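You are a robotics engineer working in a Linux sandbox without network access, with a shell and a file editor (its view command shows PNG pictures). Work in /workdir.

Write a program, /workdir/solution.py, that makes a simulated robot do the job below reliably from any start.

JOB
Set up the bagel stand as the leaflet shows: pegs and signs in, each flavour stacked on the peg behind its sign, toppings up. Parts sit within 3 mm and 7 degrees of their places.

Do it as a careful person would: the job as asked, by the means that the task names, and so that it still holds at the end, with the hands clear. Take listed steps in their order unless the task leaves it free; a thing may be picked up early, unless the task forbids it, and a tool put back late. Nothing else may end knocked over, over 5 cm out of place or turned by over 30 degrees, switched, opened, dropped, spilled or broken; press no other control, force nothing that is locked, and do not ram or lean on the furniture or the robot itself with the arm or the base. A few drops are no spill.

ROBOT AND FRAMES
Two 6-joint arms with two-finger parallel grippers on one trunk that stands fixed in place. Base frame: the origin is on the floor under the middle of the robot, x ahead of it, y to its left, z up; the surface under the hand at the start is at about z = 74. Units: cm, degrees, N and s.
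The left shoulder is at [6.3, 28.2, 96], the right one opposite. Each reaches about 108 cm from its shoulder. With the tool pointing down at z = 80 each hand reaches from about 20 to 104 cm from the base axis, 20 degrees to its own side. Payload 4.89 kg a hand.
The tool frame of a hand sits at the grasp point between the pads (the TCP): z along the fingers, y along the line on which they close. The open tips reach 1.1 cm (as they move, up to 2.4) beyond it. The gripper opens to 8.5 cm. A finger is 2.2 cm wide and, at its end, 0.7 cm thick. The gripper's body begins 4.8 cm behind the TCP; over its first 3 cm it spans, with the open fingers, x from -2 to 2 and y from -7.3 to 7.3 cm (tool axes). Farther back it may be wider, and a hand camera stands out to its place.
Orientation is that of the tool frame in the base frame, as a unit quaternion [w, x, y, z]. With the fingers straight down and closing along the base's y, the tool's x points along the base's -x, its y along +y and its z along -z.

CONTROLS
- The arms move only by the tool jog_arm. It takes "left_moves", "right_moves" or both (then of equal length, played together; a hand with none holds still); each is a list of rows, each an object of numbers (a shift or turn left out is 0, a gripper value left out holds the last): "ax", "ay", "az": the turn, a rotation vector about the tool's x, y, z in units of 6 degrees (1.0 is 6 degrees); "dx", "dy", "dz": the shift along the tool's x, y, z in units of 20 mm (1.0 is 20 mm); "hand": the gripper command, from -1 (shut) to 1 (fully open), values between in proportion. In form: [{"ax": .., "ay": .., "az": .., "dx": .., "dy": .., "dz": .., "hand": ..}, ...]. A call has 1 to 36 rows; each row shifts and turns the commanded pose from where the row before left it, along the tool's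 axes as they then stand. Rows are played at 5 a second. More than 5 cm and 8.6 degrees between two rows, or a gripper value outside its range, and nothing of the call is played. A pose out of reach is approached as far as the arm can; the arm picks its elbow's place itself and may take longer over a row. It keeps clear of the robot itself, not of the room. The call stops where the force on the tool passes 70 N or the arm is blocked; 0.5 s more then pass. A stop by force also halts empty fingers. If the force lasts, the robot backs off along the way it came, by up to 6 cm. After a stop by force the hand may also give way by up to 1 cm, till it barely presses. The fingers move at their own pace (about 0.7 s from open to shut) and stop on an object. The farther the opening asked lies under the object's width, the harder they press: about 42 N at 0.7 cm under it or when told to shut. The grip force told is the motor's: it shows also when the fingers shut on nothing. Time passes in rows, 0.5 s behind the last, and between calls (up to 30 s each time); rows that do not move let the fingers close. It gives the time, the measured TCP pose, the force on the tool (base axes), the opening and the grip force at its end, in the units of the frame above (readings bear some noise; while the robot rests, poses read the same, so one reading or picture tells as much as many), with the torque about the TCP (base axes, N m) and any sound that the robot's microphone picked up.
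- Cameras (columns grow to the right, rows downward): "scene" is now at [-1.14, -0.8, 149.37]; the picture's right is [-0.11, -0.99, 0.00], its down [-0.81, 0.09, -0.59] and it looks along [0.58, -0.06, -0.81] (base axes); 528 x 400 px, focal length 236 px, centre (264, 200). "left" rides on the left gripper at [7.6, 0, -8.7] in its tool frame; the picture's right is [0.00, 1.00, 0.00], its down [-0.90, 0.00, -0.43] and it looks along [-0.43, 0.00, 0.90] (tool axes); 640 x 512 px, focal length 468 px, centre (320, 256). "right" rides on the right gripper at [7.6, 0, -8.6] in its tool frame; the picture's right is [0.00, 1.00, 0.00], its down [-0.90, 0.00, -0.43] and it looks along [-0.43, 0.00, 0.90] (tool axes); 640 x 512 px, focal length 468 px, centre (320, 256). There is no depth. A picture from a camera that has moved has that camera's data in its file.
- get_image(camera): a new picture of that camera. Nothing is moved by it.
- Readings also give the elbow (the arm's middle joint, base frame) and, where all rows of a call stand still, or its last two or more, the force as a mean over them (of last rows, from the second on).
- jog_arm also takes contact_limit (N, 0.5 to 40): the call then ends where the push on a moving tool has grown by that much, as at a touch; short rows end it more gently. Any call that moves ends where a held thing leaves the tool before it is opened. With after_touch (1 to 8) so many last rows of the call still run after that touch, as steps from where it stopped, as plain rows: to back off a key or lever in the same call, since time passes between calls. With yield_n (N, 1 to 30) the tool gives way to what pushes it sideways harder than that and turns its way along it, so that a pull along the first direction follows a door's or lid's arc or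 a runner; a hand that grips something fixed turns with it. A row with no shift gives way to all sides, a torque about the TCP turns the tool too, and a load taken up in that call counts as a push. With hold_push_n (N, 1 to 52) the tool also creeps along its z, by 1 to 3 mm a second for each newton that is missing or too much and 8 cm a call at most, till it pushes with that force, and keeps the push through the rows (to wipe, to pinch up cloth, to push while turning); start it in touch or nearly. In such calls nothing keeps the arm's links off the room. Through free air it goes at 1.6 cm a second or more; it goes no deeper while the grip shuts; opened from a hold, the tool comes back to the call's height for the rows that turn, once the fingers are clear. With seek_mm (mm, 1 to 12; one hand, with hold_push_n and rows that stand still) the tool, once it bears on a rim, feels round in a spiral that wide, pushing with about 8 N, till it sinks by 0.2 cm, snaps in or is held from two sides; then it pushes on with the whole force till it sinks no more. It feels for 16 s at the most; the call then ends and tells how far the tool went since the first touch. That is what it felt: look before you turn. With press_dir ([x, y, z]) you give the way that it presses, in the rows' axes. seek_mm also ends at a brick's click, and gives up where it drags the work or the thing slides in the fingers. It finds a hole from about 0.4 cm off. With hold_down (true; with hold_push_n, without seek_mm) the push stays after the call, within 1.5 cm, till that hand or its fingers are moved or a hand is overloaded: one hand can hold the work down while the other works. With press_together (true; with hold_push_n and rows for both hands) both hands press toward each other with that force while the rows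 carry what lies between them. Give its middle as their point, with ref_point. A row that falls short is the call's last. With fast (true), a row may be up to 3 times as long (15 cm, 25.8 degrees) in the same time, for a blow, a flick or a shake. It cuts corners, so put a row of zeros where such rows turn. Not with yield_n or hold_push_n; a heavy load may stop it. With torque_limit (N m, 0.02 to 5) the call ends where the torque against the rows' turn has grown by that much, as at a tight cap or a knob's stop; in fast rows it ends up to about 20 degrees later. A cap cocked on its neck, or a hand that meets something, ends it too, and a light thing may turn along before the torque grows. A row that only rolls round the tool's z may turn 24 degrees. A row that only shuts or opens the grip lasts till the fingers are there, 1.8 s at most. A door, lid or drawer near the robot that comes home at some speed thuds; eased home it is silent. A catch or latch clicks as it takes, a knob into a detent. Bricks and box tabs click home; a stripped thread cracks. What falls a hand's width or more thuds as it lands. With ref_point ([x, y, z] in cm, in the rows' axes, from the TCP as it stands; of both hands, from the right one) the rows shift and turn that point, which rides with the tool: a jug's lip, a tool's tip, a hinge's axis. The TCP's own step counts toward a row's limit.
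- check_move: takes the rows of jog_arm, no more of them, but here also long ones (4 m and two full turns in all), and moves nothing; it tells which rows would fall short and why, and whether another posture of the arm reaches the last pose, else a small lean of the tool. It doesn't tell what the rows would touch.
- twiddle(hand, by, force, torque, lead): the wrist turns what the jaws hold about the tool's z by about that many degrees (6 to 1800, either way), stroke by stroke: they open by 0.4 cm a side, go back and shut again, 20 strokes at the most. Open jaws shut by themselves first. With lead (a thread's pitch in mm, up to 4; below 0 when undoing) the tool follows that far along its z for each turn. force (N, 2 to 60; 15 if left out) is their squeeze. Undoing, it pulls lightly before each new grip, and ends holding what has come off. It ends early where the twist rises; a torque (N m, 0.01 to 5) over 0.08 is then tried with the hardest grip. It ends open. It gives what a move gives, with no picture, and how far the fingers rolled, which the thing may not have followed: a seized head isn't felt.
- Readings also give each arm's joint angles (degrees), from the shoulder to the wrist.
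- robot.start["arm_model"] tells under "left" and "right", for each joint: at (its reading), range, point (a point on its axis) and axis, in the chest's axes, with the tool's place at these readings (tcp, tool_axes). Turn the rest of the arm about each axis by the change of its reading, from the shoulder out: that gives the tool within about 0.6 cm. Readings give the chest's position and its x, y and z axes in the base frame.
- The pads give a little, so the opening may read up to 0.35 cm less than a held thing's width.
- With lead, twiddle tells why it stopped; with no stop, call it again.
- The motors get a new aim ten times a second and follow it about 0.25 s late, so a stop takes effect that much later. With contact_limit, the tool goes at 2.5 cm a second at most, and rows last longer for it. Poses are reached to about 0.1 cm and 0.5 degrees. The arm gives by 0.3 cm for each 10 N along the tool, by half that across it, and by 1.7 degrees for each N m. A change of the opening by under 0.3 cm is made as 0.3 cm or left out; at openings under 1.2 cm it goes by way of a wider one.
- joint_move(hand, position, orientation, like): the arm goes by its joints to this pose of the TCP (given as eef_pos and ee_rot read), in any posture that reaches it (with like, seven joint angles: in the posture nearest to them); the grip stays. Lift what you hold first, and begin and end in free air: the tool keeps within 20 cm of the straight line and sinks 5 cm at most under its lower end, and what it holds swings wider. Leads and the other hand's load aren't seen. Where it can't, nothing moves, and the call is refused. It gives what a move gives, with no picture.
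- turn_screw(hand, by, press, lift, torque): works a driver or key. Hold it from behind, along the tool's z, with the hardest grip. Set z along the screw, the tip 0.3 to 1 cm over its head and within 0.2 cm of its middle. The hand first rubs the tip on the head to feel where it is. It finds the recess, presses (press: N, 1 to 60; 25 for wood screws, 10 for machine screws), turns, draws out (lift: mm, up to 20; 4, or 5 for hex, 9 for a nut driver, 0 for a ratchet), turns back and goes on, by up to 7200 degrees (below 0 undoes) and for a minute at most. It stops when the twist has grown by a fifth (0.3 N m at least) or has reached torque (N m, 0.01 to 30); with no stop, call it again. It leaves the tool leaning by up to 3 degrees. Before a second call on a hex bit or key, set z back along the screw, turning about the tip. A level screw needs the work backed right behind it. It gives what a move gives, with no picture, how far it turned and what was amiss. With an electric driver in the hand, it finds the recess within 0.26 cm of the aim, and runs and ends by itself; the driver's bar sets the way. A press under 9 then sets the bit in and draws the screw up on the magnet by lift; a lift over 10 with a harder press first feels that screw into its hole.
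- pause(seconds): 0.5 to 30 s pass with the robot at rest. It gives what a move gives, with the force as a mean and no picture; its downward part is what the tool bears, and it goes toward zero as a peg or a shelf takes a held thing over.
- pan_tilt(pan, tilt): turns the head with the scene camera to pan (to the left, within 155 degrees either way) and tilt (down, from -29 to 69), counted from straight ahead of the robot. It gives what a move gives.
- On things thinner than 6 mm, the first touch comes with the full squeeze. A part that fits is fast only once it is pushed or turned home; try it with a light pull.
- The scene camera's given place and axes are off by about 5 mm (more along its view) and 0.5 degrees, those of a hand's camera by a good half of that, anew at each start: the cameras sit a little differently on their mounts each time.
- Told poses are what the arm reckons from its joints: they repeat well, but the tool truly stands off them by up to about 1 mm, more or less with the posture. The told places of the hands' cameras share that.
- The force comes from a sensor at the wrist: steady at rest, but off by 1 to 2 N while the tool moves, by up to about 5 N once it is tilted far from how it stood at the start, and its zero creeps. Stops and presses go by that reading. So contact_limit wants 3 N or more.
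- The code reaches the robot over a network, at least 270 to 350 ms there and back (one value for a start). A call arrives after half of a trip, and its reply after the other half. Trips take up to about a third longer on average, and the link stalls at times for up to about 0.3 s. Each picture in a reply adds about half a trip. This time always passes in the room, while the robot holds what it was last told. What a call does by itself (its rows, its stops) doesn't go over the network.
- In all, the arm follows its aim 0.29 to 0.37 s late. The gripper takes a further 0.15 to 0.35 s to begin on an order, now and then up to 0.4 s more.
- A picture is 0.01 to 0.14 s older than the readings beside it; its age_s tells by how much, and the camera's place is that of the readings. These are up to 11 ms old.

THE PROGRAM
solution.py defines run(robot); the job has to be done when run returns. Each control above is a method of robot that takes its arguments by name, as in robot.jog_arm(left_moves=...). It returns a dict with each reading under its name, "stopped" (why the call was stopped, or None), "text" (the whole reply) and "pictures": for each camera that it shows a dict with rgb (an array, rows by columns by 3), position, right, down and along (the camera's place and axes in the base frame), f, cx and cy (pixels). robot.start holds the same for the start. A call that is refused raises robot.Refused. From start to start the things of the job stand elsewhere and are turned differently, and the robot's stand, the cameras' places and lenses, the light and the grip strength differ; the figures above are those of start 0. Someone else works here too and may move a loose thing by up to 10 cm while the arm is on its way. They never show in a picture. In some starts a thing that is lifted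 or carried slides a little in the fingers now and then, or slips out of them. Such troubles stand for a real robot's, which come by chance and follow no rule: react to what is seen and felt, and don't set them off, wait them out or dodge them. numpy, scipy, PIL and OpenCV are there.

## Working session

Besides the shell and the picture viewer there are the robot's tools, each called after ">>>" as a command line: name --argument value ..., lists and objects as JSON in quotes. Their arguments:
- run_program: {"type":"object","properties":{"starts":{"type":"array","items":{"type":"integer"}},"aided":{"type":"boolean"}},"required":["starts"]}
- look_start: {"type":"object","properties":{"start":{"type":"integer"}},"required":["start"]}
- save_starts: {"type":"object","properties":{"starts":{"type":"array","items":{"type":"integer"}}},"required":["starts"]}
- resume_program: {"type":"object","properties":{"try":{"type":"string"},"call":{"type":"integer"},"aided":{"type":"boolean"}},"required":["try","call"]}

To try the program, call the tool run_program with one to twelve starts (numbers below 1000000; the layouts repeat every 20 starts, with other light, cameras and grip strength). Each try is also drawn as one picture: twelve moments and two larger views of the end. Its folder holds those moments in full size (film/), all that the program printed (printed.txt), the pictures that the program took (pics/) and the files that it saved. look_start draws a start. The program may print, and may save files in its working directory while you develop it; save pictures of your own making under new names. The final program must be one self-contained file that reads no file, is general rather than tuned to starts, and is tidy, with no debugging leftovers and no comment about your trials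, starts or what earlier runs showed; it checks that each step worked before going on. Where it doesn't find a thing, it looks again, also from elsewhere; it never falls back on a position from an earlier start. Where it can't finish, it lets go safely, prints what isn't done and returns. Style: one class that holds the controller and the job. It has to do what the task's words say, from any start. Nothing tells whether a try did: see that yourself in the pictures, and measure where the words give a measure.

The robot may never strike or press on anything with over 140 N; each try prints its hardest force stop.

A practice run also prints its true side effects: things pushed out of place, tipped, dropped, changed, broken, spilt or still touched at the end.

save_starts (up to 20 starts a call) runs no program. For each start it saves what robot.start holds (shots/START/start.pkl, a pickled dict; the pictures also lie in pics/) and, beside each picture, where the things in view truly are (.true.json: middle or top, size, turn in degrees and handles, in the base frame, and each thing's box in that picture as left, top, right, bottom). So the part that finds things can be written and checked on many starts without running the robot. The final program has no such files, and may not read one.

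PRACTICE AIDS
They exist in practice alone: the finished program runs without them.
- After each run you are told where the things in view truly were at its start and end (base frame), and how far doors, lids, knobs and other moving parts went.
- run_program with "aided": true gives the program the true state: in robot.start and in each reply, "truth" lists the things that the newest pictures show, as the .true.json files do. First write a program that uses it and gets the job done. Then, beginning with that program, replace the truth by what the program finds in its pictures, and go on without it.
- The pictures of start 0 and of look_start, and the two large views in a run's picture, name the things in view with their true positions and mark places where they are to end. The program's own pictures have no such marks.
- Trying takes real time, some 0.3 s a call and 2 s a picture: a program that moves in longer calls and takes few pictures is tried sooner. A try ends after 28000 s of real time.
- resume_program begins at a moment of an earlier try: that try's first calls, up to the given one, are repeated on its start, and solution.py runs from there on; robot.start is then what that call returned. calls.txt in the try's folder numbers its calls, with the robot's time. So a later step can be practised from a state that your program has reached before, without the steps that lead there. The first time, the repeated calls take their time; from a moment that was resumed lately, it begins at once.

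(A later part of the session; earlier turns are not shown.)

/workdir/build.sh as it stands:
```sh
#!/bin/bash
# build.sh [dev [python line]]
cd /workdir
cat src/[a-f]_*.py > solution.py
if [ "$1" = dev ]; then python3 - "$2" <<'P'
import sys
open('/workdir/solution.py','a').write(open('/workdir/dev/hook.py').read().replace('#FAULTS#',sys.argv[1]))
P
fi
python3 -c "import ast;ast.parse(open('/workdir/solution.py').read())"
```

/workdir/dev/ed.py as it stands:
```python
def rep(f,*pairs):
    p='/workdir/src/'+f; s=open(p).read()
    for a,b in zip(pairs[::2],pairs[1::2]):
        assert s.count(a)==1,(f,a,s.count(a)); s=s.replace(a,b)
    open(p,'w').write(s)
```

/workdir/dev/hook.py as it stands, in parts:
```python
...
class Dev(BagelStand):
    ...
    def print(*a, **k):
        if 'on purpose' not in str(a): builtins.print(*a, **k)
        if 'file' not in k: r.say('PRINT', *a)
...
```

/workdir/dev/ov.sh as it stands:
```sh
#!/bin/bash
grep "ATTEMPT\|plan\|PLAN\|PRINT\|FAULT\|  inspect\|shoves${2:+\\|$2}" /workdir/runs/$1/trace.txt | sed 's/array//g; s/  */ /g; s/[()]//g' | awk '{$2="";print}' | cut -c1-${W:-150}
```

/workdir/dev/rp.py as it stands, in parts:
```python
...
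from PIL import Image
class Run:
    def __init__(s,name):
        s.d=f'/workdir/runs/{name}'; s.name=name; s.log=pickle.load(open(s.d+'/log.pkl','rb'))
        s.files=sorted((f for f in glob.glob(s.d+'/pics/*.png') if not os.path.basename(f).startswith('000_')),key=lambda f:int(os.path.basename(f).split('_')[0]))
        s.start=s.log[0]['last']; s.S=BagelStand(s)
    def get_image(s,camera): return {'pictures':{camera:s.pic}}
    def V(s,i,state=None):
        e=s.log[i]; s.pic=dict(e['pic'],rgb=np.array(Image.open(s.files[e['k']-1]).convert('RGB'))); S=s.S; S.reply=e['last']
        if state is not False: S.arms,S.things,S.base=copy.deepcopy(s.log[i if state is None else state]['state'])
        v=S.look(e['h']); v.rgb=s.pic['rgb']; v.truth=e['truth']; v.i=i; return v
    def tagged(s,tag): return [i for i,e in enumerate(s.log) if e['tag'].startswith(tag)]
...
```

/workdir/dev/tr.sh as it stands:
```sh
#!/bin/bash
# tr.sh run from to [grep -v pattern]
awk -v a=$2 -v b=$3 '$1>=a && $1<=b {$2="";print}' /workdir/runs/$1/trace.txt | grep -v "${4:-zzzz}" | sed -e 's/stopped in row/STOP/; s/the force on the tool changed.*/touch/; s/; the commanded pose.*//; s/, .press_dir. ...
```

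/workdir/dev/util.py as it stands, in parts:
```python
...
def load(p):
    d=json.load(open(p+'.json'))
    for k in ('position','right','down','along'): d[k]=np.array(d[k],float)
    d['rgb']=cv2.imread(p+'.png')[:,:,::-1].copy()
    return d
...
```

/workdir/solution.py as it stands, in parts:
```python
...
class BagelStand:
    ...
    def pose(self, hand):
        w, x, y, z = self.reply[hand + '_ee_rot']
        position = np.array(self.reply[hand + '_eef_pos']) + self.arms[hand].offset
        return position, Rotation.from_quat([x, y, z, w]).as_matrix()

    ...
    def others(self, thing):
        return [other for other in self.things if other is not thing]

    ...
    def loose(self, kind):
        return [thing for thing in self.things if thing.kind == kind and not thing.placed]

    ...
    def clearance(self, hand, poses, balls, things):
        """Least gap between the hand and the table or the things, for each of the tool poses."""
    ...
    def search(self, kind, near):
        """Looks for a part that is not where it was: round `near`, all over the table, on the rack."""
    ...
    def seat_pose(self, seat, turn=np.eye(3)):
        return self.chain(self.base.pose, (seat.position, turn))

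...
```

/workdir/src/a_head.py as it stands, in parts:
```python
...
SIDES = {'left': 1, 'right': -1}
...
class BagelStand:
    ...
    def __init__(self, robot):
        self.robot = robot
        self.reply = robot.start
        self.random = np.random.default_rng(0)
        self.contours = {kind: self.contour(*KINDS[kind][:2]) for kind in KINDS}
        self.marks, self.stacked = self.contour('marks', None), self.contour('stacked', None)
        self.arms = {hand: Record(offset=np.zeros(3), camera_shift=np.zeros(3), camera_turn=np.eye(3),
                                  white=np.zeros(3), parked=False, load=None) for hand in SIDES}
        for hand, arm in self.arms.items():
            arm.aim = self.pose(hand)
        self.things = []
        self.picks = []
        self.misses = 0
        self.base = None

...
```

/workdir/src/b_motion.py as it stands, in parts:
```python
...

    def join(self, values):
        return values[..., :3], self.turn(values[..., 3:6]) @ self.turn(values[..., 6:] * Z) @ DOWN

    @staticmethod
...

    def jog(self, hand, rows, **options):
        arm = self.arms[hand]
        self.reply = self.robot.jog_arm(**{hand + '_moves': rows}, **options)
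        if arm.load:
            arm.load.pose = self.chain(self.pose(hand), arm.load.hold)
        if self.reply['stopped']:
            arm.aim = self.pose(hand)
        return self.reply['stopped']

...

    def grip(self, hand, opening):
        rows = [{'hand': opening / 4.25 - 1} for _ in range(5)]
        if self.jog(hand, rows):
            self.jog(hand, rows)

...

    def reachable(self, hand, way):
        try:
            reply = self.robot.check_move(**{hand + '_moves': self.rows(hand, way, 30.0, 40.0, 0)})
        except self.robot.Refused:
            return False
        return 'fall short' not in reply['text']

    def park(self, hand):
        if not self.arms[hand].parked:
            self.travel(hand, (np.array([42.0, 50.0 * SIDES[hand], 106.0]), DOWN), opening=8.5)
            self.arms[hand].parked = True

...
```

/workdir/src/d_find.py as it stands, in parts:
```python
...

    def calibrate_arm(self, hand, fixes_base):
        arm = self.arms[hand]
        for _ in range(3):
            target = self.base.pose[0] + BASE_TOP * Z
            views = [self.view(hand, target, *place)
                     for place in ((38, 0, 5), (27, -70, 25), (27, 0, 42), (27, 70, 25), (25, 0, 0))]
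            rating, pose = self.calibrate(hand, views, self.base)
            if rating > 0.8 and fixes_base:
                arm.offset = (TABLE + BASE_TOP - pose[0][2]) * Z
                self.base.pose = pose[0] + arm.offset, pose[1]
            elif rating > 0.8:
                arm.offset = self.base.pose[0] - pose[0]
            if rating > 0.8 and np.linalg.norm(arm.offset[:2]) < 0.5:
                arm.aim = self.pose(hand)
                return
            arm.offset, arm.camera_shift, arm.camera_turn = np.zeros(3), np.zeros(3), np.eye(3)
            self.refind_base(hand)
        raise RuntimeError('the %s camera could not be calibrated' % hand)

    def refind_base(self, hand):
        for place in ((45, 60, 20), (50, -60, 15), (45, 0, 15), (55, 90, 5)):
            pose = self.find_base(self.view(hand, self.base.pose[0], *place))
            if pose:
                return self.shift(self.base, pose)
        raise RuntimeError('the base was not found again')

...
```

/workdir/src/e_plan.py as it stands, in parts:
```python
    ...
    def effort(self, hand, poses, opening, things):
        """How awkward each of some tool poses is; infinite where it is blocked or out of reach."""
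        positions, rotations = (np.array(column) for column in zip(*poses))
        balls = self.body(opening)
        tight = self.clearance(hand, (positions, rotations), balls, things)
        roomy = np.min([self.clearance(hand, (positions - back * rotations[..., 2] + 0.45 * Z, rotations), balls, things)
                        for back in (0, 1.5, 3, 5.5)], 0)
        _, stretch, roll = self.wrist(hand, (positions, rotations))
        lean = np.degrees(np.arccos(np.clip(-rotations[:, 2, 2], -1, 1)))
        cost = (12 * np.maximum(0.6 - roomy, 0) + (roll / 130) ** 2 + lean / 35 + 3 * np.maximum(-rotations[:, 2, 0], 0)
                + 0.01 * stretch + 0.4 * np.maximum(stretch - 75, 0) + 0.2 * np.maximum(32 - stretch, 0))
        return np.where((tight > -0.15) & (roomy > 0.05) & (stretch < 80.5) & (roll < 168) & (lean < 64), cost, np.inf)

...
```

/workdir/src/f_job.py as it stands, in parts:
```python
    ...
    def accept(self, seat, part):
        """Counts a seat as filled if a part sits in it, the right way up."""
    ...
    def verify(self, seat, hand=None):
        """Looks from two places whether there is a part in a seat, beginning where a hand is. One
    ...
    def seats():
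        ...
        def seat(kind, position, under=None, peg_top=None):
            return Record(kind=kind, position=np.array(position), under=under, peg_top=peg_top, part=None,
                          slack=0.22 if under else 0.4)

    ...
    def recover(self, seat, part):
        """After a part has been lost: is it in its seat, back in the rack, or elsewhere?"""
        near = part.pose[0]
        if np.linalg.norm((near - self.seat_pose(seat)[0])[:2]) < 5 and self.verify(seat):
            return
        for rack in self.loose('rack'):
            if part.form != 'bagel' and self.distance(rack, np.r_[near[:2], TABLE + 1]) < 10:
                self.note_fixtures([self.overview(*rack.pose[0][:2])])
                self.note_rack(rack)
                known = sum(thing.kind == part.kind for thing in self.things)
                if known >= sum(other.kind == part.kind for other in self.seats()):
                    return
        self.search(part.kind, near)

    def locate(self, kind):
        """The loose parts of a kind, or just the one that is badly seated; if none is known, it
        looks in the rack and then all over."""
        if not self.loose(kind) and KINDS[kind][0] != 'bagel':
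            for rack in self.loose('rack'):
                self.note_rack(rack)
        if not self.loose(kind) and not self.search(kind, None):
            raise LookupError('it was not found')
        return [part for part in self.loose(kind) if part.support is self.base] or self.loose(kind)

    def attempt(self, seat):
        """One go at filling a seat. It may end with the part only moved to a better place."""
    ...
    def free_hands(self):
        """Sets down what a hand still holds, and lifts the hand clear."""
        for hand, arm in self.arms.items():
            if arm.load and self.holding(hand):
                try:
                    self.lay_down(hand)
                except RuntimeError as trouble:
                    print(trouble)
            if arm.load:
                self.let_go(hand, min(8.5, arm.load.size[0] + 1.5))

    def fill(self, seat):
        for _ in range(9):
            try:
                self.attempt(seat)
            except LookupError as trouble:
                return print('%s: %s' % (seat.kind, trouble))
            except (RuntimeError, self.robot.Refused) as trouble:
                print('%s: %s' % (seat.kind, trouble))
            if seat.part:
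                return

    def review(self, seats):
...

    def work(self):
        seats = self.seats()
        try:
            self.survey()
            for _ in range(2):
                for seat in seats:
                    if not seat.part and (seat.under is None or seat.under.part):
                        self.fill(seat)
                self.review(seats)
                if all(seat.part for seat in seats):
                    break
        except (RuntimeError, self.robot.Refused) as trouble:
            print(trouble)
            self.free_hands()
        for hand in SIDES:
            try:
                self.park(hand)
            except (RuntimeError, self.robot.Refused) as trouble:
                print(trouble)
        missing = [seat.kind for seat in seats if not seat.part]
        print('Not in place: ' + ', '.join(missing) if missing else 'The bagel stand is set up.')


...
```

```bash
cd /workdir; for s in 4 5 12; do echo "== $s"; W=150 dev/ov.sh 031_start$s "thing leaf\|thing rack"; done
```

```text
== 4
35  thing rack [71.54 4.13 74.9 ] -93.8
35  thing leaflet [97.75 4.83 82.59] -82.6
35  ATTEMPT short peg [-8.8 2. 4.3]
36  plan left 1.06 seat [ 74.22 13.12 81.74 0. 0. -0. -18.79] [ 37.78 3.2 82.14 0. -0. 0. -22.93]
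45  PRINT short peg: the short peg slipped out
62  inspect short peg [37.99 6.84 77.26] -> [38.04, 6.83, 77.2 ], [0.91, 0.41, 0. ], 'err [-0.06 0.03 -0. ] tilt 90'
62  ATTEMPT short peg [-8.8 2. 4.3]
63  plan left 5.52 seat [ 38.65 10. 79.09 -29.87 14.56 0. -87.8 ] [ 37.68 1.21 82.78 59.9 -3.5 0. -93.35]
81  ATTEMPT flax bagel [-8.8 2. 2.3]
82  plan left 3.07 seat [ 45.3 34.92 76.86 -20.98 29.26 0. 35.64] [ 38.06 3.39 79.06 -21.85 28.61 0. 37.36]
93  FAULT drop at row 18 [37.78 3.2 86.25]
114  inspect flax bagel [37.2 9.71 77.36] -> [37.41, 9.75, 75. ], [-0., 0., -1.], 'err [-0.09 0.05 -0. ] tilt 180'
114  ATTEMPT flax bagel [-8.8 2. 2.3]
117  plan right 10.95 ASIDE [ 37.53 10.66 76.17 -59.51 7.65 0. 82.67] [ 40.46 -15.32 77.38 -27.5 -47.63 0. -30. ]
138  inspect flax bagel [ 41.78 -15.99 77.11] -> [ 39.81, -14.9 , 75. ], [-0., -0., 1.], 'err [0.01 0. 0. ] tilt 0'
138  ATTEMPT flax bagel [-8.8 2. 2.3]
139  plan right 3.14 seat [ 40.17 -14.94 76.46 4.78 35.68 -0. -7.63] [38.13 3.13 79.06 1.64 35.96 -0. -2.61]
168  ATTEMPT flax bagel [-8.8 2. 4.3]
170  plan left 2.22 seat [ 56.01 24.24 76.77 9.23 7.67 -0. -50.27] [ 37.67 3.35 80.97 9.57 7.24 -0. -52.9 ]
193  FAULT drop at row 19 [37.79 3.14 86.16]
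214  inspect flax bagel [36.34 10. 75.85] -> [36.47, 10.05, 75. ], [-0., 0., -1.], 'err [-0.03 0.05 0. ] tilt 180'
214  ATTEMPT flax bagel [-8.8 2. 4.3]
215  plan left 10.82 ASIDE [ 36.84 10.89 76.17 -55.01 23.96 0. 66.46] [ 37.26 -16.05 77.38 0. -55. 0. 0. ]
249  inspect flax bagel [ 38.68 -16.06 76.99] -> [ 35.97, -15.89, 75. ], [-0., -0., 1.], 'err [-0.03 0.01 0. ] tilt 0'
249  ATTEMPT flax bagel [-8.8 2. 4.3]
251  plan left 1.45 seat [ 35.97 -15.89 76.18 0. -0. 0. -46.55] [ 37.76 3.15 80.78 0. -0. 0. -42.61]
270  ATTEMPT flax bagel [-8.8 2. 6.3]
272  plan right 3.65 seat [ 65.44 -23.63 76.86 9.59 22. -0. -23.55] [ 37.84 3.1 83.06 9.22 22.16 -0. -22.6 ]
295  FAULT drop at row 18 [37.81 3.16 86.95]
316  inspect flax bagel [37.36 -3.44 78.73] -> [37.45, -3.48, 77.6 ], [-0., 0., 1.], 'err [-0.05 0.02 0. ] tilt 0'
316  ATTEMPT flax bagel [-8.8 2. 6.3]
317  plan right 0.85 seat [37.45 -3.48 78.78 0. 0. -0. 47.7 ] [37.76 3.18 82.78 0. -0. 0. 47.14]
354  PRINT The bagel stand is set up.
354  PRINT clock 747 cpu 27 calls 354 pics 99 attempts 10 drops 3
== 5
36  thing rack [70.84 -8.79 74.9 ] -77.8
36  thing leaflet [ 99.53 -17.08 82.59] -78.7
36  ATTEMPT short peg [-8.8 2. 4.3]
37  plan right 1.20 seat [71.05 0.54 81.74 0. 0. -0. 27.2 ] [54.18 -1.72 82.14 -0. 0. 0. 27.1 ]
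55  ATTEMPT flax bagel [-8.8 2. 2.3]
56  plan right 3.74 seat [ 57.83 20.85 76.86 22.03 28.47 -0. -37.73] [ 54.47 -1.92 79.06 19.56 30.22 -0. -32.91]
67  FAULT drop at row 18 [54.27 -1.76 86.12]
78  ATTEMPT flax bagel [-8.8 2. 2.3]
79  plan right 3.42 seat [54.15 -1.62 78.98 1.9 36.42 -0. -2.89] [54.53 -1.73 79.04 1.83 35.95 -0. -2.91]
98  ATTEMPT flax bagel [-8.8 2. 4.3]
100  plan left 2.46 seat [ 71.98 16.34 76.77 5.43 10.7 -0. -26.93] [ 54.03 -1.67 80.97 4.66 11.06 -0. -22.86]
119  FAULT drop at row 17 [54.22 -1.8 86. ]
130  ATTEMPT flax bagel [-8.8 2. 4.3]
131  plan left 1.10 seat [ 54.35 -1.53 80.87 0.47 -0.02 0. -32.95] [ 54.18 -1.73 80.78 0. -0. 0. -32.95]
153  ATTEMPT flax bagel [-8.8 2. 6.3]
155  plan right 3.32 seat [ 60.43 -31.16 76.77 1.89 11.85 -0. -9.04] [54. -1.71 82.97 0.63 11.98 -0. -3. ]
174  FAULT drop at row 21 [54.2 -1.77 86.2 ]
195  inspect flax bagel [63.43 -4.64 79.26] -> [64.4 , -4.6 , 76.06], [0.26, 0.44, 0.86], 'err [ 0. -0. 0.06] tilt 30'
195  ATTEMPT flax bagel [-8.8 2. 6.3]
196  plan right 2.46 seat [64.24 -4.55 77.22 -2.52 -7.73 0. 20.79] [54.62 -1.59 82.68 -7.09 22.93 0. 17.19]
221  PRINT The bagel stand is set up.
221  PRINT clock 428 cpu 15 calls 221 pics 65 attempts 7 drops 3
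== 12
36  thing rack [ 71.9 -11.37 74.9 ] -85.2
36  thing leaflet [101.41 -19.58 82.59] -88.7
36  ATTEMPT short peg [-8.8 2. 4.3]
37  plan right 1.04 seat [73.3 -2.03 81.74 0. 0. -0. 19.83] [ 43.37 -16.32 82.14 0. 0. -0. 22.7 ]
55  ATTEMPT flax bagel [-8.8 2. 2.3]
56  plan right 3.52 seat [ 59.65 19.83 76.86 21.91 28.57 -0. -37.48] [ 43.66 -16.5 79.06 21.8 28.65 -0. -37.28]
71  FAULT drop at row 21 [ 43.29 -16.17 86.16]
92  inspect flax bagel [37.84 -6.15 77.38] -> [37.86, -5.51, 75. ], [-0., -0., 1.], 'err [ 0.06 -0.01 0. ] tilt 0'
92  ATTEMPT flax bagel [-8.8 2. 2.3]
93  plan right 3.08 seat [ 38.22 -5.59 76.46 7.97 35.11 -0. -12.79] [ 43.73 -16.39 79.06 10.7 34.37 -0. -17.29]
127  ATTEMPT flax bagel [-8.8 2. 4.3]
129  plan left 3.21 seat [71.05 10.09 76.77 -6.75 9.92 0. 34.23] [ 43.21 -16.25 80.97 1.52 11.9 -0. -7.27]
144  FAULT drop at row 20 [ 43.29 -16.21 86.92]
166  inspect flax bagel [ 45.57 -17.79 78.03] -> [ 45.76, -18.04, 78.85], [-0.7 , -0.03, 0.71], 'err [ 0.06 -0.04 -0.05] tilt 41'
166  ATTEMPT flax bagel [-8.8 2. 4.3]
167  plan right 2.16 seat [ 46.43 -18.53 79.69 26.21 36.07 -0. -16. ] [ 43.4 -16.3 80.78 0. -0. 0. -14.62]
186  ATTEMPT flax bagel [-8.8 2. 6.3]
187  plan right 0.93 seat [ 61.21 -36.16 76.58 -0. -0. 0. 23.03] [ 43.4 -16.26 82.78 0. -0. 0. 22.74]
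210  FAULT drop at row 14 [ 43.45 -16.25 86.95]
231  inspect flax bagel [ 48.51 -20.35 79.19] -> [ 48.98, -20.49, 77.6 ], [-0., 0., 1.], 'err [0.08 0.01 0. ] tilt 0'
231  ATTEMPT flax bagel [-8.8 2. 6.3]
232  plan right 0.74 seat [ 48.98 -20.49 78.78 -0. 0. 0. 7.69] [ 43.38 -16.27 82.78 0. -0. 0. 12.71]
255  PRINT The bagel stand is set up.
255  PRINT clock 543 cpu 19 calls 255 pics 75 attempts 7 drops 3
```

```bash
cd /workdir; W=170 dev/tr.sh 031_start5 130 221 "detect\|rack" | grep "occupant\|FAULT\|ATTEMPT\|check_hold"; python3 - <<'P'
import pickle
L=pickle.load(open('/workdir/runs/031_start5/log.pkl','rb'))
last=None
for i,e in enumerate(L):
    c=[(t['centre']) for t in e['truth'] or [] if 'flax bagel' in t['name'] and abs(t['centre'][2]-79.6)<.3]
    if c and c!=last: print(i,e['n'],e['tag'],c); last=c
P
```

```text
130  match flax bagel occupant 0.80 moved [0.17 0.21 0.09] [ 0.5 -0. 0. ] err [0.05 0.08 0.09] tilt 0
130  ATTEMPT flax bagel [-8.8 2. 4.3]
145  match flax bagel check_hold 0.79 moved [0.03 0. 0.1 ] [ 0. 0. -0.] err [-0.11 -0.02 0.23] tilt 0
153  match flax bagel occupant 0.81 moved [0.06 0.06 0.11] [ 0.1 -0.1 -0. ] err [-0.06 0.04 0.11] tilt 0
153  ATTEMPT flax bagel [-8.8 2. 6.3]
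174  FAULT drop at row 21 [54.2 -1.77 86.2 ]
185  match flax bagel occupant 0.28 moved [-0.13 0.02 -0.08] [-0. 0.2 0. ] err [ 0.13 -0.11 1.92] tilt 0
195  ATTEMPT flax bagel [-8.8 2. 6.3]
208  match flax bagel check_hold 0.50 moved [-0.02 -0.02 -0.24] [ 0. -0. -0.] err [ 0.02 -0.01 -0.24] tilt 1
216  match flax bagel occupant 0.93 moved [-0.03 -0.07 -0.05] [-0.2 -0.2 0. ] err [ 0.03 -0.1 -0.05] tilt 0
220  match flax bagel occupant 0.91 moved [-0.04 -0.01 0.1 ] [0.1 0.1 0. ] err [ 0.02 -0.04 0.1 ] tilt 0
37 123 holding<free_hands<attempt [[54.3, -1.6, 79.6]]
44 151 verify<attempt<fill [[54.3, -1.7, 79.6]]
49 178 holding<free_hands<attempt [[53.9, -1.6, 79.6]]
```

```bash
cd /workdir/dev; cat > /tmp/e1.py <<'P'
from ed import rep
rep('f_job.py', """        if np.linalg.norm((near - self.seat_pose(seat)[0])[:2]) < 5 and self.verify(seat):
            return
""", """        at_seat = np.linalg.norm((near - self.seat_pose(seat)[0])[:2]) < 5
        if at_seat and self.verify(seat):
            return
""", """        self.search(part.kind, near)

""", """        self.search(part.kind, near)
        if at_seat and seat.under and seat.under.kind == seat.kind:
            self.recheck(seat.under)

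    def recheck(self, seat):
        \"\"\"Looks whether a bagel that another may have fallen on still lies well, if it lies free.\"\"\"
        part = seat.part
        if all(np.linalg.norm((other.pose[0] - part.pose[0])[:2]) > 5.5 for other in self.loose(seat.kind)):
            self.things, seat.part, seat.slack = self.others(part), None, 0.24
            if not self.verify(seat):
                self.accept(seat, part)

""", """    def fill(self, seat):
        for _ in range(9):
            try:
                self.attempt(seat)
            except LookupError as trouble:
                return print('%s: %s' % (seat.kind, trouble))
            except (RuntimeError, self.robot.Refused) as trouble:
                print('%s: %s' % (seat.kind, trouble))
            if seat.part:
                return
""", """    def fill(self, seats):
        \"\"\"Works at the first open seat, again and again, till each is filled or given up.\"\"\"
        for seat in seats:
            seat.tries = 9
        while ready := [seat for seat in seats if seat.tries and not seat.part and (not seat.under or seat.under.part)]:
            seat = ready[0]
            seat.tries -= 1
            try:
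                self.attempt(seat)
            except (LookupError, RuntimeError, self.robot.Refused) as trouble:
                print('%s: %s' % (seat.kind, trouble))
                if isinstance(trouble, LookupError):
                    seat.tries = 0
""", """                for seat in seats:
                    if not seat.part and (seat.under is None or seat.under.part):
                        self.fill(seat)
""", """                self.fill(seats)
""")
P
PYTHONPATH=. python3 /tmp/e1.py; cd ..; ./build.sh; awk 'length>120{print FILENAME": "FNR": "length}' src/*.py; python3 -m pyflakes solution.py 2>&1 | head
```

```text
src/e_plan.py: 34: 121
python3.13: No module named pyflakes
```

```bash
cd /workdir/dev; cat > /tmp/e1.py <<'P'
from ed import rep
rep('e_plan.py', """        roomy = np.min([self.clearance(hand, (positions - back * rotations[..., 2] + 0.45 * Z, rotations), balls, things)
                        for back in (0, 1.5, 3, 5.5)], 0)
""", """        ways = [(positions - back * rotations[..., 2] + 0.45 * Z, rotations) for back in (0, 1.5, 3, 5.5)]
        roomy = np.min([self.clearance(hand, way, balls, things) for way in ways], 0)
""")
s=open('/workdir/src/f_job.py').read()
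s=s.replace("except (RuntimeError, self.robot.Refused) as trouble:","except self.troubles as trouble:").replace("except RuntimeError as trouble:","except self.troubles as trouble:")
open('/workdir/src/f_job.py','w').write(s)
rep('f_job.py', """            except (LookupError, RuntimeError, self.robot.Refused) as trouble:
                print('%s: %s' % (seat.kind, trouble))
                if isinstance(trouble, LookupError):
                    seat.tries = 0
""", """            except (LookupError, *self.troubles) as trouble:
                print('%s: %s' % (seat.kind, trouble))
                if isinstance(trouble, LookupError):
                    seat.tries = 0
""", "part=None,\n                          slack=0.22 if under else 0.4)", "part=None,\n                          slack=0.22 if under else 0.4, tries=0)")
rep('a_head.py', """        self.reply = robot.start
""", """        self.reply = robot.start
        self.troubles = RuntimeError, ValueError, robot.Refused
""")
P
PYTHONPATH=. python3 /tmp/e1.py; cd ..; ./build.sh; awk 'length>120{print FILENAME": "FNR": "length}' src/*.py; python3 - <<'P'
import ast,re,collections
s=open('/workdir/solution.py').read(); t=ast.parse(s)
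names=collections.Counter(n.id for n in ast.walk(t) if isinstance(n,ast.Name) and isinstance(n.ctx,ast.Load))
attrs=collections.Counter(n.attr for n in ast.walk(t) if isinstance(n,ast.Attribute) and isinstance(n.ctx,ast.Load))
for n in t.body:
    if isinstance(n,ast.Assign):
        for x in ast.walk(n.targets[0]):
            if isinstance(x,ast.Name) and not names[x.id]: print('unused const',x.id)
for f in ast.walk(t):
    if isinstance(f,ast.FunctionDef):
        if not attrs[f.name] and not names[f.name]: print('unused def',f.name)
        st={n.id for n in ast.walk(f) if isinstance(n,ast.Name) and isinstance(n.ctx,ast.Store)}|{a.arg for a in f.args.args}
        ld={n.id for n in ast.walk(f) if isinstance(n,ast.Name) and isinstance(n.ctx,ast.Load)}
        for v in st-ld-{'_'}: print(f.name,'unused',v)
        if not ast.get_docstring(f): print('no doc',f.name,end='; ')
P
grep -n "Refused" dev/*.py | head
```

```text
unused def run
no doc run; unused def __init__
no doc __init__; no doc invert; no doc thing; no doc pose; no doc others; no doc parts; no doc loose; no doc join; no doc jog; no doc grip; no doc raised; no doc reachable; no doc park; no doc project; no doc cover; no doc calibrate_arm; no doc refind_base; no doc seat_pose; no doc work; no doc circle; no doc line; no doc rate; no doc fitted; no doc hover; no doc gap; no doc seat; dev/hook.py:10:        s.r = robot; s.start = robot.start; s.Refused = robot.Refused; s.n = 0; s.clock = robot.start['clock']; s.f = open('trace.txt', 'w'); s.truth = None; s.pics = 0
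dev/hook.py:17:            except s.Refused as e:
```

```bash
cd /workdir/dev; cat > /tmp/e1.py <<'P'
from ed import rep
rep('f_job.py', """            print(trouble)
            self.free_hands()
        for hand in SIDES:
            try:
                self.park(hand)
""", """            print(trouble)
        for hand in SIDES:
            try:
                self.free_hands()
                self.park(hand)
""", """    def work(self):
""", """    def work(self):
        \"\"\"Does the job, takes both hands out of the way and tells what is left undone.\"\"\"
""")
rep('b_motion.py', """    def join(self, values):
""", """    def join(self, values):
        \"\"\"The pose that some split values stand for.\"\"\"
""", """    def jog(self, hand, rows, **options):
""", """    def jog(self, hand, rows, **options):
        \"\"\"Plays rows and keeps track of the hand's load; tells why it was stopped, if it was.\"\"\"
""", """    def grip(self, hand, opening):
""", """    def grip(self, hand, opening):
        \"\"\"Sets the fingers' opening and waits for them.\"\"\"
""", """    def reachable(self, hand, way):
""", """    def reachable(self, hand, way):
        \"\"\"Whether the robot says that a hand can go through some poses.\"\"\"
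""", """    def park(self, hand):
""", """    def park(self, hand):
        \"\"\"Takes a hand to its own side, high above the table.\"\"\"
""")
rep('d_find.py', """    def calibrate_arm(self, hand, fixes_base):
""", """    def calibrate_arm(self, hand, fixes_base):
        \"\"\"Looks at the base from five places and calibrates the hand's camera on it.\"\"\"
""", """    def refind_base(self, hand):
""", """    def refind_base(self, hand):
        \"\"\"Looks from farther off for a base that is no longer where it was.\"\"\"
""")
P
PYTHONPATH=. python3 /tmp/e1.py; cd ..; ./build.sh; sed -i 's/^class Run:/class Run:\n    Refused=KeyboardInterrupt/' dev/rp.py; cat dev/vt.py | head -30; cat dev/sum.py; ls runs/031_start5; head -5 runs/031_start5/calls.txt | cut -c1-200; ls runs/031_start5/film | head -30
```

```text
import pickle,sys,time,numpy as np,cv2
np.set_printoptions(suppress=True,linewidth=200,precision=2)
import os
src=''.join(open('/workdir/src/'+f).read() for f in sorted(os.listdir('/workdir/src')) if f[0] in 'abcdefg' and f.endswith('.py'))
exec(compile(src,'stand','exec'),globals())
class Fake:
    def __init__(s,log): s.log=log; s.start=log[0]['last']
    def get_image(s,camera): return {'pictures':{camera:s.cur['pic']}}
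def mk(run):
    log=pickle.load(open(f'/workdir/runs/{run}/log.pkl','rb')); S=BagelStand(Fake(log))
    def V(i):
        S.robot.cur=log[i]; S.reply=log[i]['last']; v=S.look(log[i]['h']); v.rgb=log[i]['pic']['rgb']; v.truth=log[i].get('truth'); v.i=i; return v
    return S,V,log
def yaw(R): return round(float(np.degrees(np.arctan2(R[1,0],R[0,0]))),1)
def draw(S,v,items,mask=True):
    im=v.rgb[:,:,::-1].copy()
    if mask: cv2.drawContours(im,cv2.findContours(v.fingers,cv2.RETR_LIST,cv2.CHAIN_APPROX_NONE)[0],-1,(255,0,0),1)
    for c,pose in items:
        P,N,on=S.silhouette(S.contours[c] if isinstance(c,str) else c,pose,v.eye)
        for u in S.project(v,P[on]): cv2.circle(im,(int(u[0]*8),int(u[1]*8)),12,(0,255,0),-1,cv2.LINE_AA,3)
    im=cv2.rotate(im,cv2.ROTATE_180); cv2.putText(im,str(getattr(v,'i','')),(5,500),0,.8,(0,255,255),2); return im
def sheet(ims,sc=.62,name='s'):
    ims=[cv2.resize(i,None,fx=sc,fy=sc,interpolation=cv2.INTER_AREA) for i in ims]
    n=min(len(ims),max(1,int(1600/ims[0].shape[1])))
    while len(ims)%n: ims.append(ims[0]*0)
    cv2.imwrite(f'/workdir/view/{name}.png',np.vstack([np.hstack(ims[i:i+n]) for i in range(0,len(ims),n)]))
def calib(S,V,idx=(2,3,4,5,6,7),show=True):
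    vs=[V(i) for i in idx]; t=time.time()
    f=S.detect('base',vs[:1]); pose=f[0][1]; best=[]
    for fl in (0,180):
import pickle,sys,glob,re,numpy as np
np.set_printoptions(suppress=True,linewidth=200,precision=2)
COL={'flax':-1,'sesame':0,'beetroot':1}
for d in sorted(glob.glob(f'/workdir/runs/{sys.argv[1]}*')):
    T=open(d+'/trace.txt').read().split('\n'); L=pickle.load(open(d+'/log.pkl','rb'))
    print('==',d.split('/')[-1],' | '.join(l.split()[0]+' '+l.split('PRINT')[1].strip()[:110] for l in T if 'PRINT' in l))
    mins={}
    for l in T:
        m=re.search(r'match (.*) (approach|check_hold|check_base|seated) (\d\.\d\d)',l)
        if m and float(m[3])>.02: mins.setdefault(m[2][-4:]+'-'+m[1].split()[-1][:3],[]).append(float(m[3]))
    print('   min',' '.join(f'{k}:{min(v):.2f}' for k,v in sorted(mins.items())),'seeks',[l.split()[0] for l in T if 'seek_mm' in l],'maxgrip',max([float(m[2]) for l in T for m in [re.search(r'\] w ([45]\.\d+) (\d+\.\d+)',l)] if m and float(m[2])<12]+[0]))
    tr=[e['truth'] for e in L if e['truth']]
    if not tr: continue
    b=[t for u in tr for t in u if 'base' in t['name']]; moved=np.subtract(b[-1]['centre'],b[0]['centre']); b=b[-1]; a=np.radians(b['yaw']); R=np.array([[np.cos(a),-np.sin(a)],[np.sin(a),np.cos(a)]])
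    fin={}
    for u in tr:
        for t in u:
            if 'base' in t['name']: continue
            l=R.T@np.subtract(t['centre'],b['centre'])[:2]; c=round(l[0]/8.8); k=t['name'].split()[1]
            e=l-[c*8.8,-4.4 if k=='sign' else 2]
            if np.linalg.norm(e)<1 and abs(c)<2:
                z=t['centre'][2]; key=(k[0],c,round((z-77.6)/2) if k=='bagel' else 0); fin[key]=(np.linalg.norm(e),t['tilt'],z)
    print('   base moved',moved,' '.join(f"{k[0]}{k[1]+1}{k[2] if k[0]=='b' else ''}:{v[0]*100:.0f}"+(f"/{v[1]}" if v[1] else '') for k,v in sorted(fin.items()) if k[2]<(4 if k[1]==0 else 3)))
calls.txt
film
film.png
log.pkl
pics
printed.txt
solution.py
trace.txt
1 2.9 s jog_arm
2 5.9 s jog_arm
3 6.2 s get_image
4 9.9 s jog_arm
5 10.3 s get_image
00_0s.png
01_23s.png
02_57s.png
03_82s.png
04_107s.png
05_129s.png
06_163s.png
07_195s.png
08_248s.png
09_297s.png
10_373s.png
11_428s.png
```

```bash
cd /workdir; ./build.sh; cp solution.py /tmp/solution_v3.py; cp -r src /tmp/src_v3; tail -5 solution.py
```

```text
        print('Not in place: ' + ', '.join(missing) if missing else 'The bagel stand is set up.')


def run(robot):
    BagelStand(robot).work()
```

>>> run_program --starts '[104,105,108,112,100,103]'

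```text
start 104: the program ran to its end; ended at 883 s after 439 calls; force stops 0; side effects: none; picture: runs/032_start104/film.png
truly, at the start (base frame, cm): marble stand base middle [46.5, 0.8, 75.3], turned -3.0 degrees; short peg middle [73.7, 4.1, 79.2], turned -94.0 degrees; flax sign middle [68.7, -4.5, 76.9], turned -94.0 degrees; flax bagel middle [56.1, 24.1, 75.4], turned -103.0 degrees; flax bagel middle [45.1, 34.6, 75.4], turned -33.0 degrees; flax bagel middle [65.4, -23.6, 75.4], turned 68.0 degrees; long peg middle [73.1, -4.9, 80.2], turned -94.0 degrees; sesame sign middle [70.0, 13.4, 76.9], turned -94.0 degrees; sesame bagel middle [39.1, 27.9, 75.4], turned -78.0 degrees; sesame bagel middle [53.6, 32.8, 75.4], turned -8.0 degrees; sesame bagel middle [57.2, -26.4, 75.4], turned 93.0 degrees; sesame bagel middle [55.4, -35.2, 75.4], turned 163.0 degrees; short peg middle [74.3, 13.1, 79.2], turned -94.0 degrees; beetroot sign middle [69.3, 4.4, 76.9], turned -94.0 degrees; beetroot bagel middle [47.7, 26.1, 75.4], turned -53.0 degrees; beetroot bagel middle [48.9, -29.1, 75.4], turned 48.0 degrees
truly, at the end (base frame, cm): marble stand base middle [46.5, 0.8, 75.3], turned -3.0 degrees; short peg middle [55.4, 2.4, 79.6], turned -102.0 degrees; flax sign middle [37.5, -3.2, 77.3], turned -3.0 degrees; flax bagel middle [37.8, 3.1, 77.6], turned -120.0 degrees; flax bagel middle [37.8, 3.2, 79.6], turned -54.0 degrees; flax bagel middle [37.9, 3.2, 81.6], turned 66.0 degrees; long peg middle [46.6, 2.8, 80.6], turned -93.0 degrees; sesame sign middle [46.3, -3.7, 77.3], turned -3.0 degrees; sesame bagel middle [46.6, 2.8, 77.6], turned -78.0 degrees; sesame bagel middle [46.6, 2.8, 79.6], turned -10.0 degrees; sesame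 bagel middle [46.6, 2.7, 81.6], turned 96.0 degrees; sesame bagel middle [46.6, 2.8, 83.6], turned -166.0 degrees; short peg middle [37.8, 3.2, 79.6], turned -98.0 degrees; beetroot sign middle [55.1, -4.1, 77.3], turned -3.0 degrees; beetroot bagel middle [55.3, 2.5, 77.6], turned -52.0 degrees; beetroot bagel middle [55.4, 2.4, 81.6], turned 40.0 degrees
The bagel stand is set up.

start 105: the program ran to its end; ended at 761 s after 390 calls; force stops 0; side effects: none; picture: runs/032_start105/film.png
truly, at the start (base frame, cm): marble stand base middle [51.7, -10.3, 75.3], turned -93.0 degrees; short peg middle [72.8, -8.2, 79.2], turned -78.0 degrees; flax sign middle [70.4, -17.9, 76.9], turned -78.0 degrees; flax bagel middle [72.0, 16.3, 75.4], turned -77.0 degrees; flax bagel middle [57.4, 21.1, 75.4], turned -7.0 degrees; flax bagel middle [60.6, -31.2, 75.4], turned 75.0 degrees; long peg middle [74.7, -17.0, 80.2], turned -78.0 degrees; sesame sign middle [66.7, -0.3, 76.9], turned -78.0 degrees; sesame bagel middle [55.0, 12.4, 75.4], turned -52.0 degrees; sesame bagel middle [65.9, 23.1, 75.4], turned 18.0 degrees; sesame bagel middle [52.8, -35.0, 75.4], turned 100.0 degrees; sesame bagel middle [52.1, -44.0, 75.4], turned 170.0 degrees; short peg middle [71.0, 0.6, 79.2], turned -78.0 degrees; beetroot sign middle [68.5, -9.1, 76.9], turned -78.0 degrees; beetroot bagel middle [63.5, 14.5, 75.4], turned -27.0 degrees; beetroot bagel middle [44.9, -38.7, 75.4], turned 55.0 degrees
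truly, at the end (base frame, cm): marble stand base middle [51.7, -10.3, 75.3], turned -93.0 degrees; short peg middle [53.3, -19.3, 79.6], turned -83.0 degrees; flax sign middle [47.8, -1.4, 77.3], turned -93.0 degrees; flax bagel middle [54.2, -1.6, 77.6], turned -94.0 degrees; flax bagel middle [54.1, -1.6, 79.6], turned -1.0 degrees; flax bagel middle [54.2, -1.7, 81.6], turned 84.0 degrees; long peg middle [53.7, -10.5, 80.6], turned -73.0 degrees; sesame sign middle [47.3, -10.2, 77.3], turned -93.0 degrees; sesame bagel middle [53.5, -10.6, 77.6], turned -41.0 degrees; sesame bagel middle [53.7, -10.4, 79.6], turned 25.0 degrees; sesame bagel middle [53.7, -10.4, 81.6], turned 128.0 degrees; sesame bagel middle [53.7, -10.5, 83.6], turned 172.0 degrees; short peg middle [54.2, -1.7, 79.6], turned -78.0 degrees; beetroot sign middle [46.9, -19.0, 77.3], turned -93.0 degrees; beetroot bagel middle [53.3, -19.2, 77.6], turned -30.0 degrees; beetroot bagel middle [53.2, -19.2, 79.6], turned 57.0 degrees
The bagel stand is set up.

start 108: the program ran to its end; ended at 843 s after 415 calls; force stops 0; side effects: none; picture: runs/032_start108/film.png
truly, at the start (base frame, cm): marble stand base middle [54.8, 1.9, 75.3], turned 177.0 degrees; short peg middle [84.3, -0.3, 79.2], turned -101.0 degrees; flax sign middle [78.3, -8.3, 76.9], turned -101.0 degrees; flax bagel middle [82.1, 23.7, 75.4], turned -81.0 degrees; flax bagel middle [68.0, 29.5, 75.4], turned -11.0 degrees; flax bagel middle [69.3, -21.3, 75.4], turned 72.0 degrees; long peg middle [82.6, -9.1, 80.2], turned -101.0 degrees; sesame sign middle [81.7, 9.4, 76.9], turned -101.0 degrees; sesame bagel middle [64.9, 21.0, 75.4], turned -56.0 degrees; sesame bagel middle [76.5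, 30.9, 75.4], turned 14.0 degrees; sesame bagel middle [61.3, -24.7, 75.4], turned 97.0 degrees; sesame bagel middle [60.2, -33.5, 75.4], turned 167.0 degrees; beetroot sign middle [80.0, 0.5, 76.9], turned -101.0 degrees; beetroot bagel middle [73.5, 22.5, 75.4], turned -31.0 degrees; beetroot bagel middle [53.2, -27.8, 75.4], turned 52.0 degrees; beetroot bagel middle [68.3, -30.4, 75.4], turned 122.0 degrees
truly, at the end (base frame, cm): marble stand base middle [54.8, 1.9, 75.3], turned 177.0 degrees; short peg middle [46.0, 0.4, 79.6], turned -99.0 degrees; flax sign middle [63.9, 5.9, 77.3], turned 177.0 degrees; flax bagel middle [63.5, -0.6, 79.6], turned -81.0 degrees; flax bagel middle [63.6, -0.5, 77.6], turned -19.0 degrees; flax bagel middle [63.4, -0.8, 81.6], turned 61.0 degrees; long peg middle [54.8, -0.2, 80.6], turned -103.0 degrees; sesame sign middle [55.2, 6.2, 77.3], turned 177.0 degrees; sesame bagel middle [54.8, -0.1, 79.6], turned -54.0 degrees; sesame bagel middle [54.7, -0.1, 77.6], turned 36.0 degrees; sesame bagel middle [54.8, -0.1, 83.6], turned 129.0 degrees; sesame bagel middle [54.8, -0.1, 81.6], turned -177.0 degrees; short peg middle [63.5, -0.6, 79.6], turned -98.0 degrees; beetroot sign middle [46.3, 6.7, 77.3], turned 177.0 degrees; beetroot bagel middle [46.1, 0.3, 77.6], turned -61.0 degrees; beetroot bagel middle [45.9, 0.5, 79.6], turned 51.0 degrees
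The bagel stand is set up.

start 112: the program ran to its end; ended at 845 s after 420 calls; force stops 0; side effects: none; picture: runs/032_start112/film.png
truly, at the start (base frame, cm): marble stand base middle [50.2, -10.5, 75.3], turned 53.0 degrees; short peg middle [73.9, -11.0, 79.2], turned -86.0 degrees; flax sign middle [70.2, -20.4, 76.9], turned -86.0 degrees; flax bagel middle [70.9, 10.4, 75.4], turned -98.0 degrees; flax bagel middle [59.1, 20.2, 75.4], turned -28.0 degrees; flax bagel middle [61.1, -35.8, 75.4], turned 40.0 degrees; long peg middle [74.6, -20.0, 80.2], turned -86.0 degrees; sesame sign middle [68.8, -2.4, 76.9], turned -86.0 degrees; sesame bagel middle [53.7, 13.0, 75.4], turned -73.0 degrees; sesame bagel middle [67.7, 19.0, 75.4], turned -3.0 degrees; sesame bagel middle [52.5, -34.4, 75.4], turned 65.0 degrees; sesame bagel middle [46.8, -41.3, 75.4], turned 135.0 degrees; short peg middle [73.2, -2.1, 79.2], turned -86.0 degrees; beetroot sign middle [69.5, -11.4, 76.9], turned -86.0 degrees; beetroot bagel middle [62.3, 11.8, 75.4], turned -48.0 degrees; beetroot bagel middle [44.0, -32.8, 75.4], turned 20.0 degrees
truly, at the end (base frame, cm): marble stand base middle [50.2, -10.5, 75.3], turned 53.0 degrees; flax sign middle [48.3, -20.3, 77.3], turned 53.0 degrees; flax bagel middle [43.3, -16.3, 79.6], turned -76.0 degrees; flax bagel middle [43.2, -16.4, 77.6], turned -28.0 degrees; flax bagel middle [43.3, -16.3, 81.6], turned 43.0 degrees; sesame sign middle [53.7, -13.2, 77.3], turned 52.0 degrees; sesame bagel middle [48.7, -9.3, 77.6], turned -120.0 degrees; sesame bagel middle [48.6, -9.3, 79.6], turned 9.0 degrees; sesame bagel middle [48.6, -9.3, 81.6], turned 59.0 degrees; sesame bagel middle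 [48.6, -9.3, 83.6], turned 135.0 degrees; beetroot sign middle [59.0, -6.2, 77.3], turned 53.0 degrees; beetroot bagel middle [54.0, -2.4, 77.6], turned -21.0 degrees; beetroot bagel middle [53.9, -2.3, 79.6], turned 17.0 degrees; beetroot bagel middle [54.0, -2.3, 81.6], turned 85.0 degrees; small baking tray middle [51.8, -38.3, 74.6], turned -100.0 degrees
The bagel stand is set up.

start 100: the program ran to its end; ended at 798 s after 412 calls; force stops 0; side effects: none; picture: runs/032_start100/film.png
truly, at the start (base frame, cm): marble stand base middle [48.8, -6.0, 75.3], turned -84.0 degrees; short peg middle [65.7, -4.5, 79.2], turned -86.0 degrees; flax sign middle [62.0, -13.8, 76.9], turned -86.0 degrees; flax bagel middle [55.9, 19.7, 75.4], turned -86.0 degrees; flax bagel middle [42.3, 26.7, 75.4], turned -16.0 degrees; flax bagel middle [64.7, -28.0, 75.4], turned 62.0 degrees; long peg middle [66.4, -13.5, 80.2], turned -86.0 degrees; sesame sign middle [60.7, 4.2, 76.9], turned -86.0 degrees; sesame bagel middle [38.5, 18.5, 75.4], turned -61.0 degrees; sesame bagel middle [50.9, 27.4, 75.4], turned 9.0 degrees; sesame bagel middle [56.3, -29.9, 75.4], turned 87.0 degrees; sesame bagel middle [53.6, -38.4, 75.4], turned 157.0 degrees; short peg middle [65.1, 4.5, 79.2], turned -86.0 degrees; beetroot sign middle [61.4, -4.8, 76.9], turned -86.0 degrees; beetroot bagel middle [47.2, 19.2, 75.4], turned -36.0 degrees; beetroot bagel middle [47.7, -31.6, 75.4], turned 42.0 degrees
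truly, at the end (base frame, cm): marble stand base middle [48.8, -6.0, 75.3], turned -84.0 degrees; short peg middle [51.8, -14.6, 79.6], turned -89.0 degrees; flax sign middle [43.6, 2.3, 77.3], turned -84.0 degrees; flax bagel middle [49.9, 3.0, 79.6], turned -80.0 degrees; flax bagel middle [49.9, 3.1, 77.6], turned -24.0 degrees; flax bagel middle [49.9, 2.9, 81.6], turned 58.0 degrees; long peg middle [50.9, -5.8, 80.6], turned -88.0 degrees; sesame sign middle [44.6, -6.6, 77.3], turned -84.0 degrees; sesame bagel middle [50.8, -5.8, 77.6], turned -33.0 degrees; sesame bagel middle [50.8, -5.7, 79.6], turned 15.0 degrees; sesame bagel middle [50.7, -5.9, 81.6], turned 114.0 degrees; sesame bagel middle [50.8, -5.8, 83.6], turned -166.0 degrees; short peg middle [49.9, 2.9, 79.6], turned -84.0 degrees; beetroot sign middle [45.4, -15.3, 77.3], turned -83.0 degrees; beetroot bagel middle [51.8, -14.5, 77.6], turned -31.0 degrees; beetroot bagel middle [51.7, -14.6, 81.6], turned 49.0 degrees
The bagel stand is set up.

start 103: the program ran to its end; ended at 872 s after 442 calls; force stops 0; side effects: none; picture: runs/032_start103/film.png
truly, at the start (base frame, cm): marble stand base middle [51.0, -2.3, 75.3], turned -28.0 degrees; short peg middle [77.9, -9.0, 79.2], turned -111.0 degrees; flax sign middle [70.6, -15.9, 76.9], turned -111.0 degrees; flax bagel middle [78.9, 21.8, 75.4], turned -78.0 degrees; flax bagel middle [64.5, 26.9, 75.4], turned -8.0 degrees; flax bagel middle [72.5, -29.2, 75.4], turned 57.0 degrees; long peg middle [74.7, -17.5, 80.2], turned -111.0 degrees; sesame sign middle [77.0, 0.9, 76.9], turned -111.0 degrees; sesame bagel middle [61.9, 18.2, 75.4], turned -53.0 degrees; sesame bagel middle [73.0, 28.7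, 75.4], turned 17.0 degrees; sesame bagel middle [63.9, -30.4, 75.4], turned 82.0 degrees; sesame bagel middle [60.4, -38.7, 75.4], turned 152.0 degrees; short peg middle [81.1, -0.6, 79.2], turned -111.0 degrees; beetroot sign middle [73.8, -7.5, 76.9], turned -111.0 degrees; beetroot bagel middle [70.4, 20.1, 75.4], turned -28.0 degrees; beetroot bagel middle [55.2, -31.3, 75.4], turned 37.0 degrees
truly, at the end (base frame, cm): marble stand base middle [51.0, -2.3, 75.3], turned -28.0 degrees; short peg middle [59.7, -4.7, 79.6], turned -122.0 degrees; flax sign middle [41.3, -2.0, 77.3], turned -28.0 degrees; flax bagel middle [44.2, 3.5, 77.6], turned -85.0 degrees; flax bagel middle [44.2, 3.5, 79.6], turned -2.0 degrees; flax bagel middle [44.3, 3.6, 81.6], turned 57.0 degrees; long peg middle [52.0, -0.6, 80.6], turned -113.0 degrees; sesame sign middle [48.9, -6.2, 77.3], turned -29.0 degrees; sesame bagel middle [52.0, -0.6, 77.6], turned -29.0 degrees; sesame bagel middle [52.0, -0.6, 79.6], turned 19.0 degrees; sesame bagel middle [52.0, -0.6, 83.6], turned 78.0 degrees; sesame bagel middle [52.0, -0.5, 81.6], turned -160.0 degrees; beetroot sign middle [56.8, -10.3, 77.3], turned -28.0 degrees; beetroot bagel middle [59.7, -4.7, 77.6], turned -36.0 degrees; beetroot bagel middle [59.8, -4.7, 79.6], turned 56.0 degrees; beetroot bagel middle [59.7, -4.7, 81.6], turned 148.0 degrees
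The bagel stand is set up.
```

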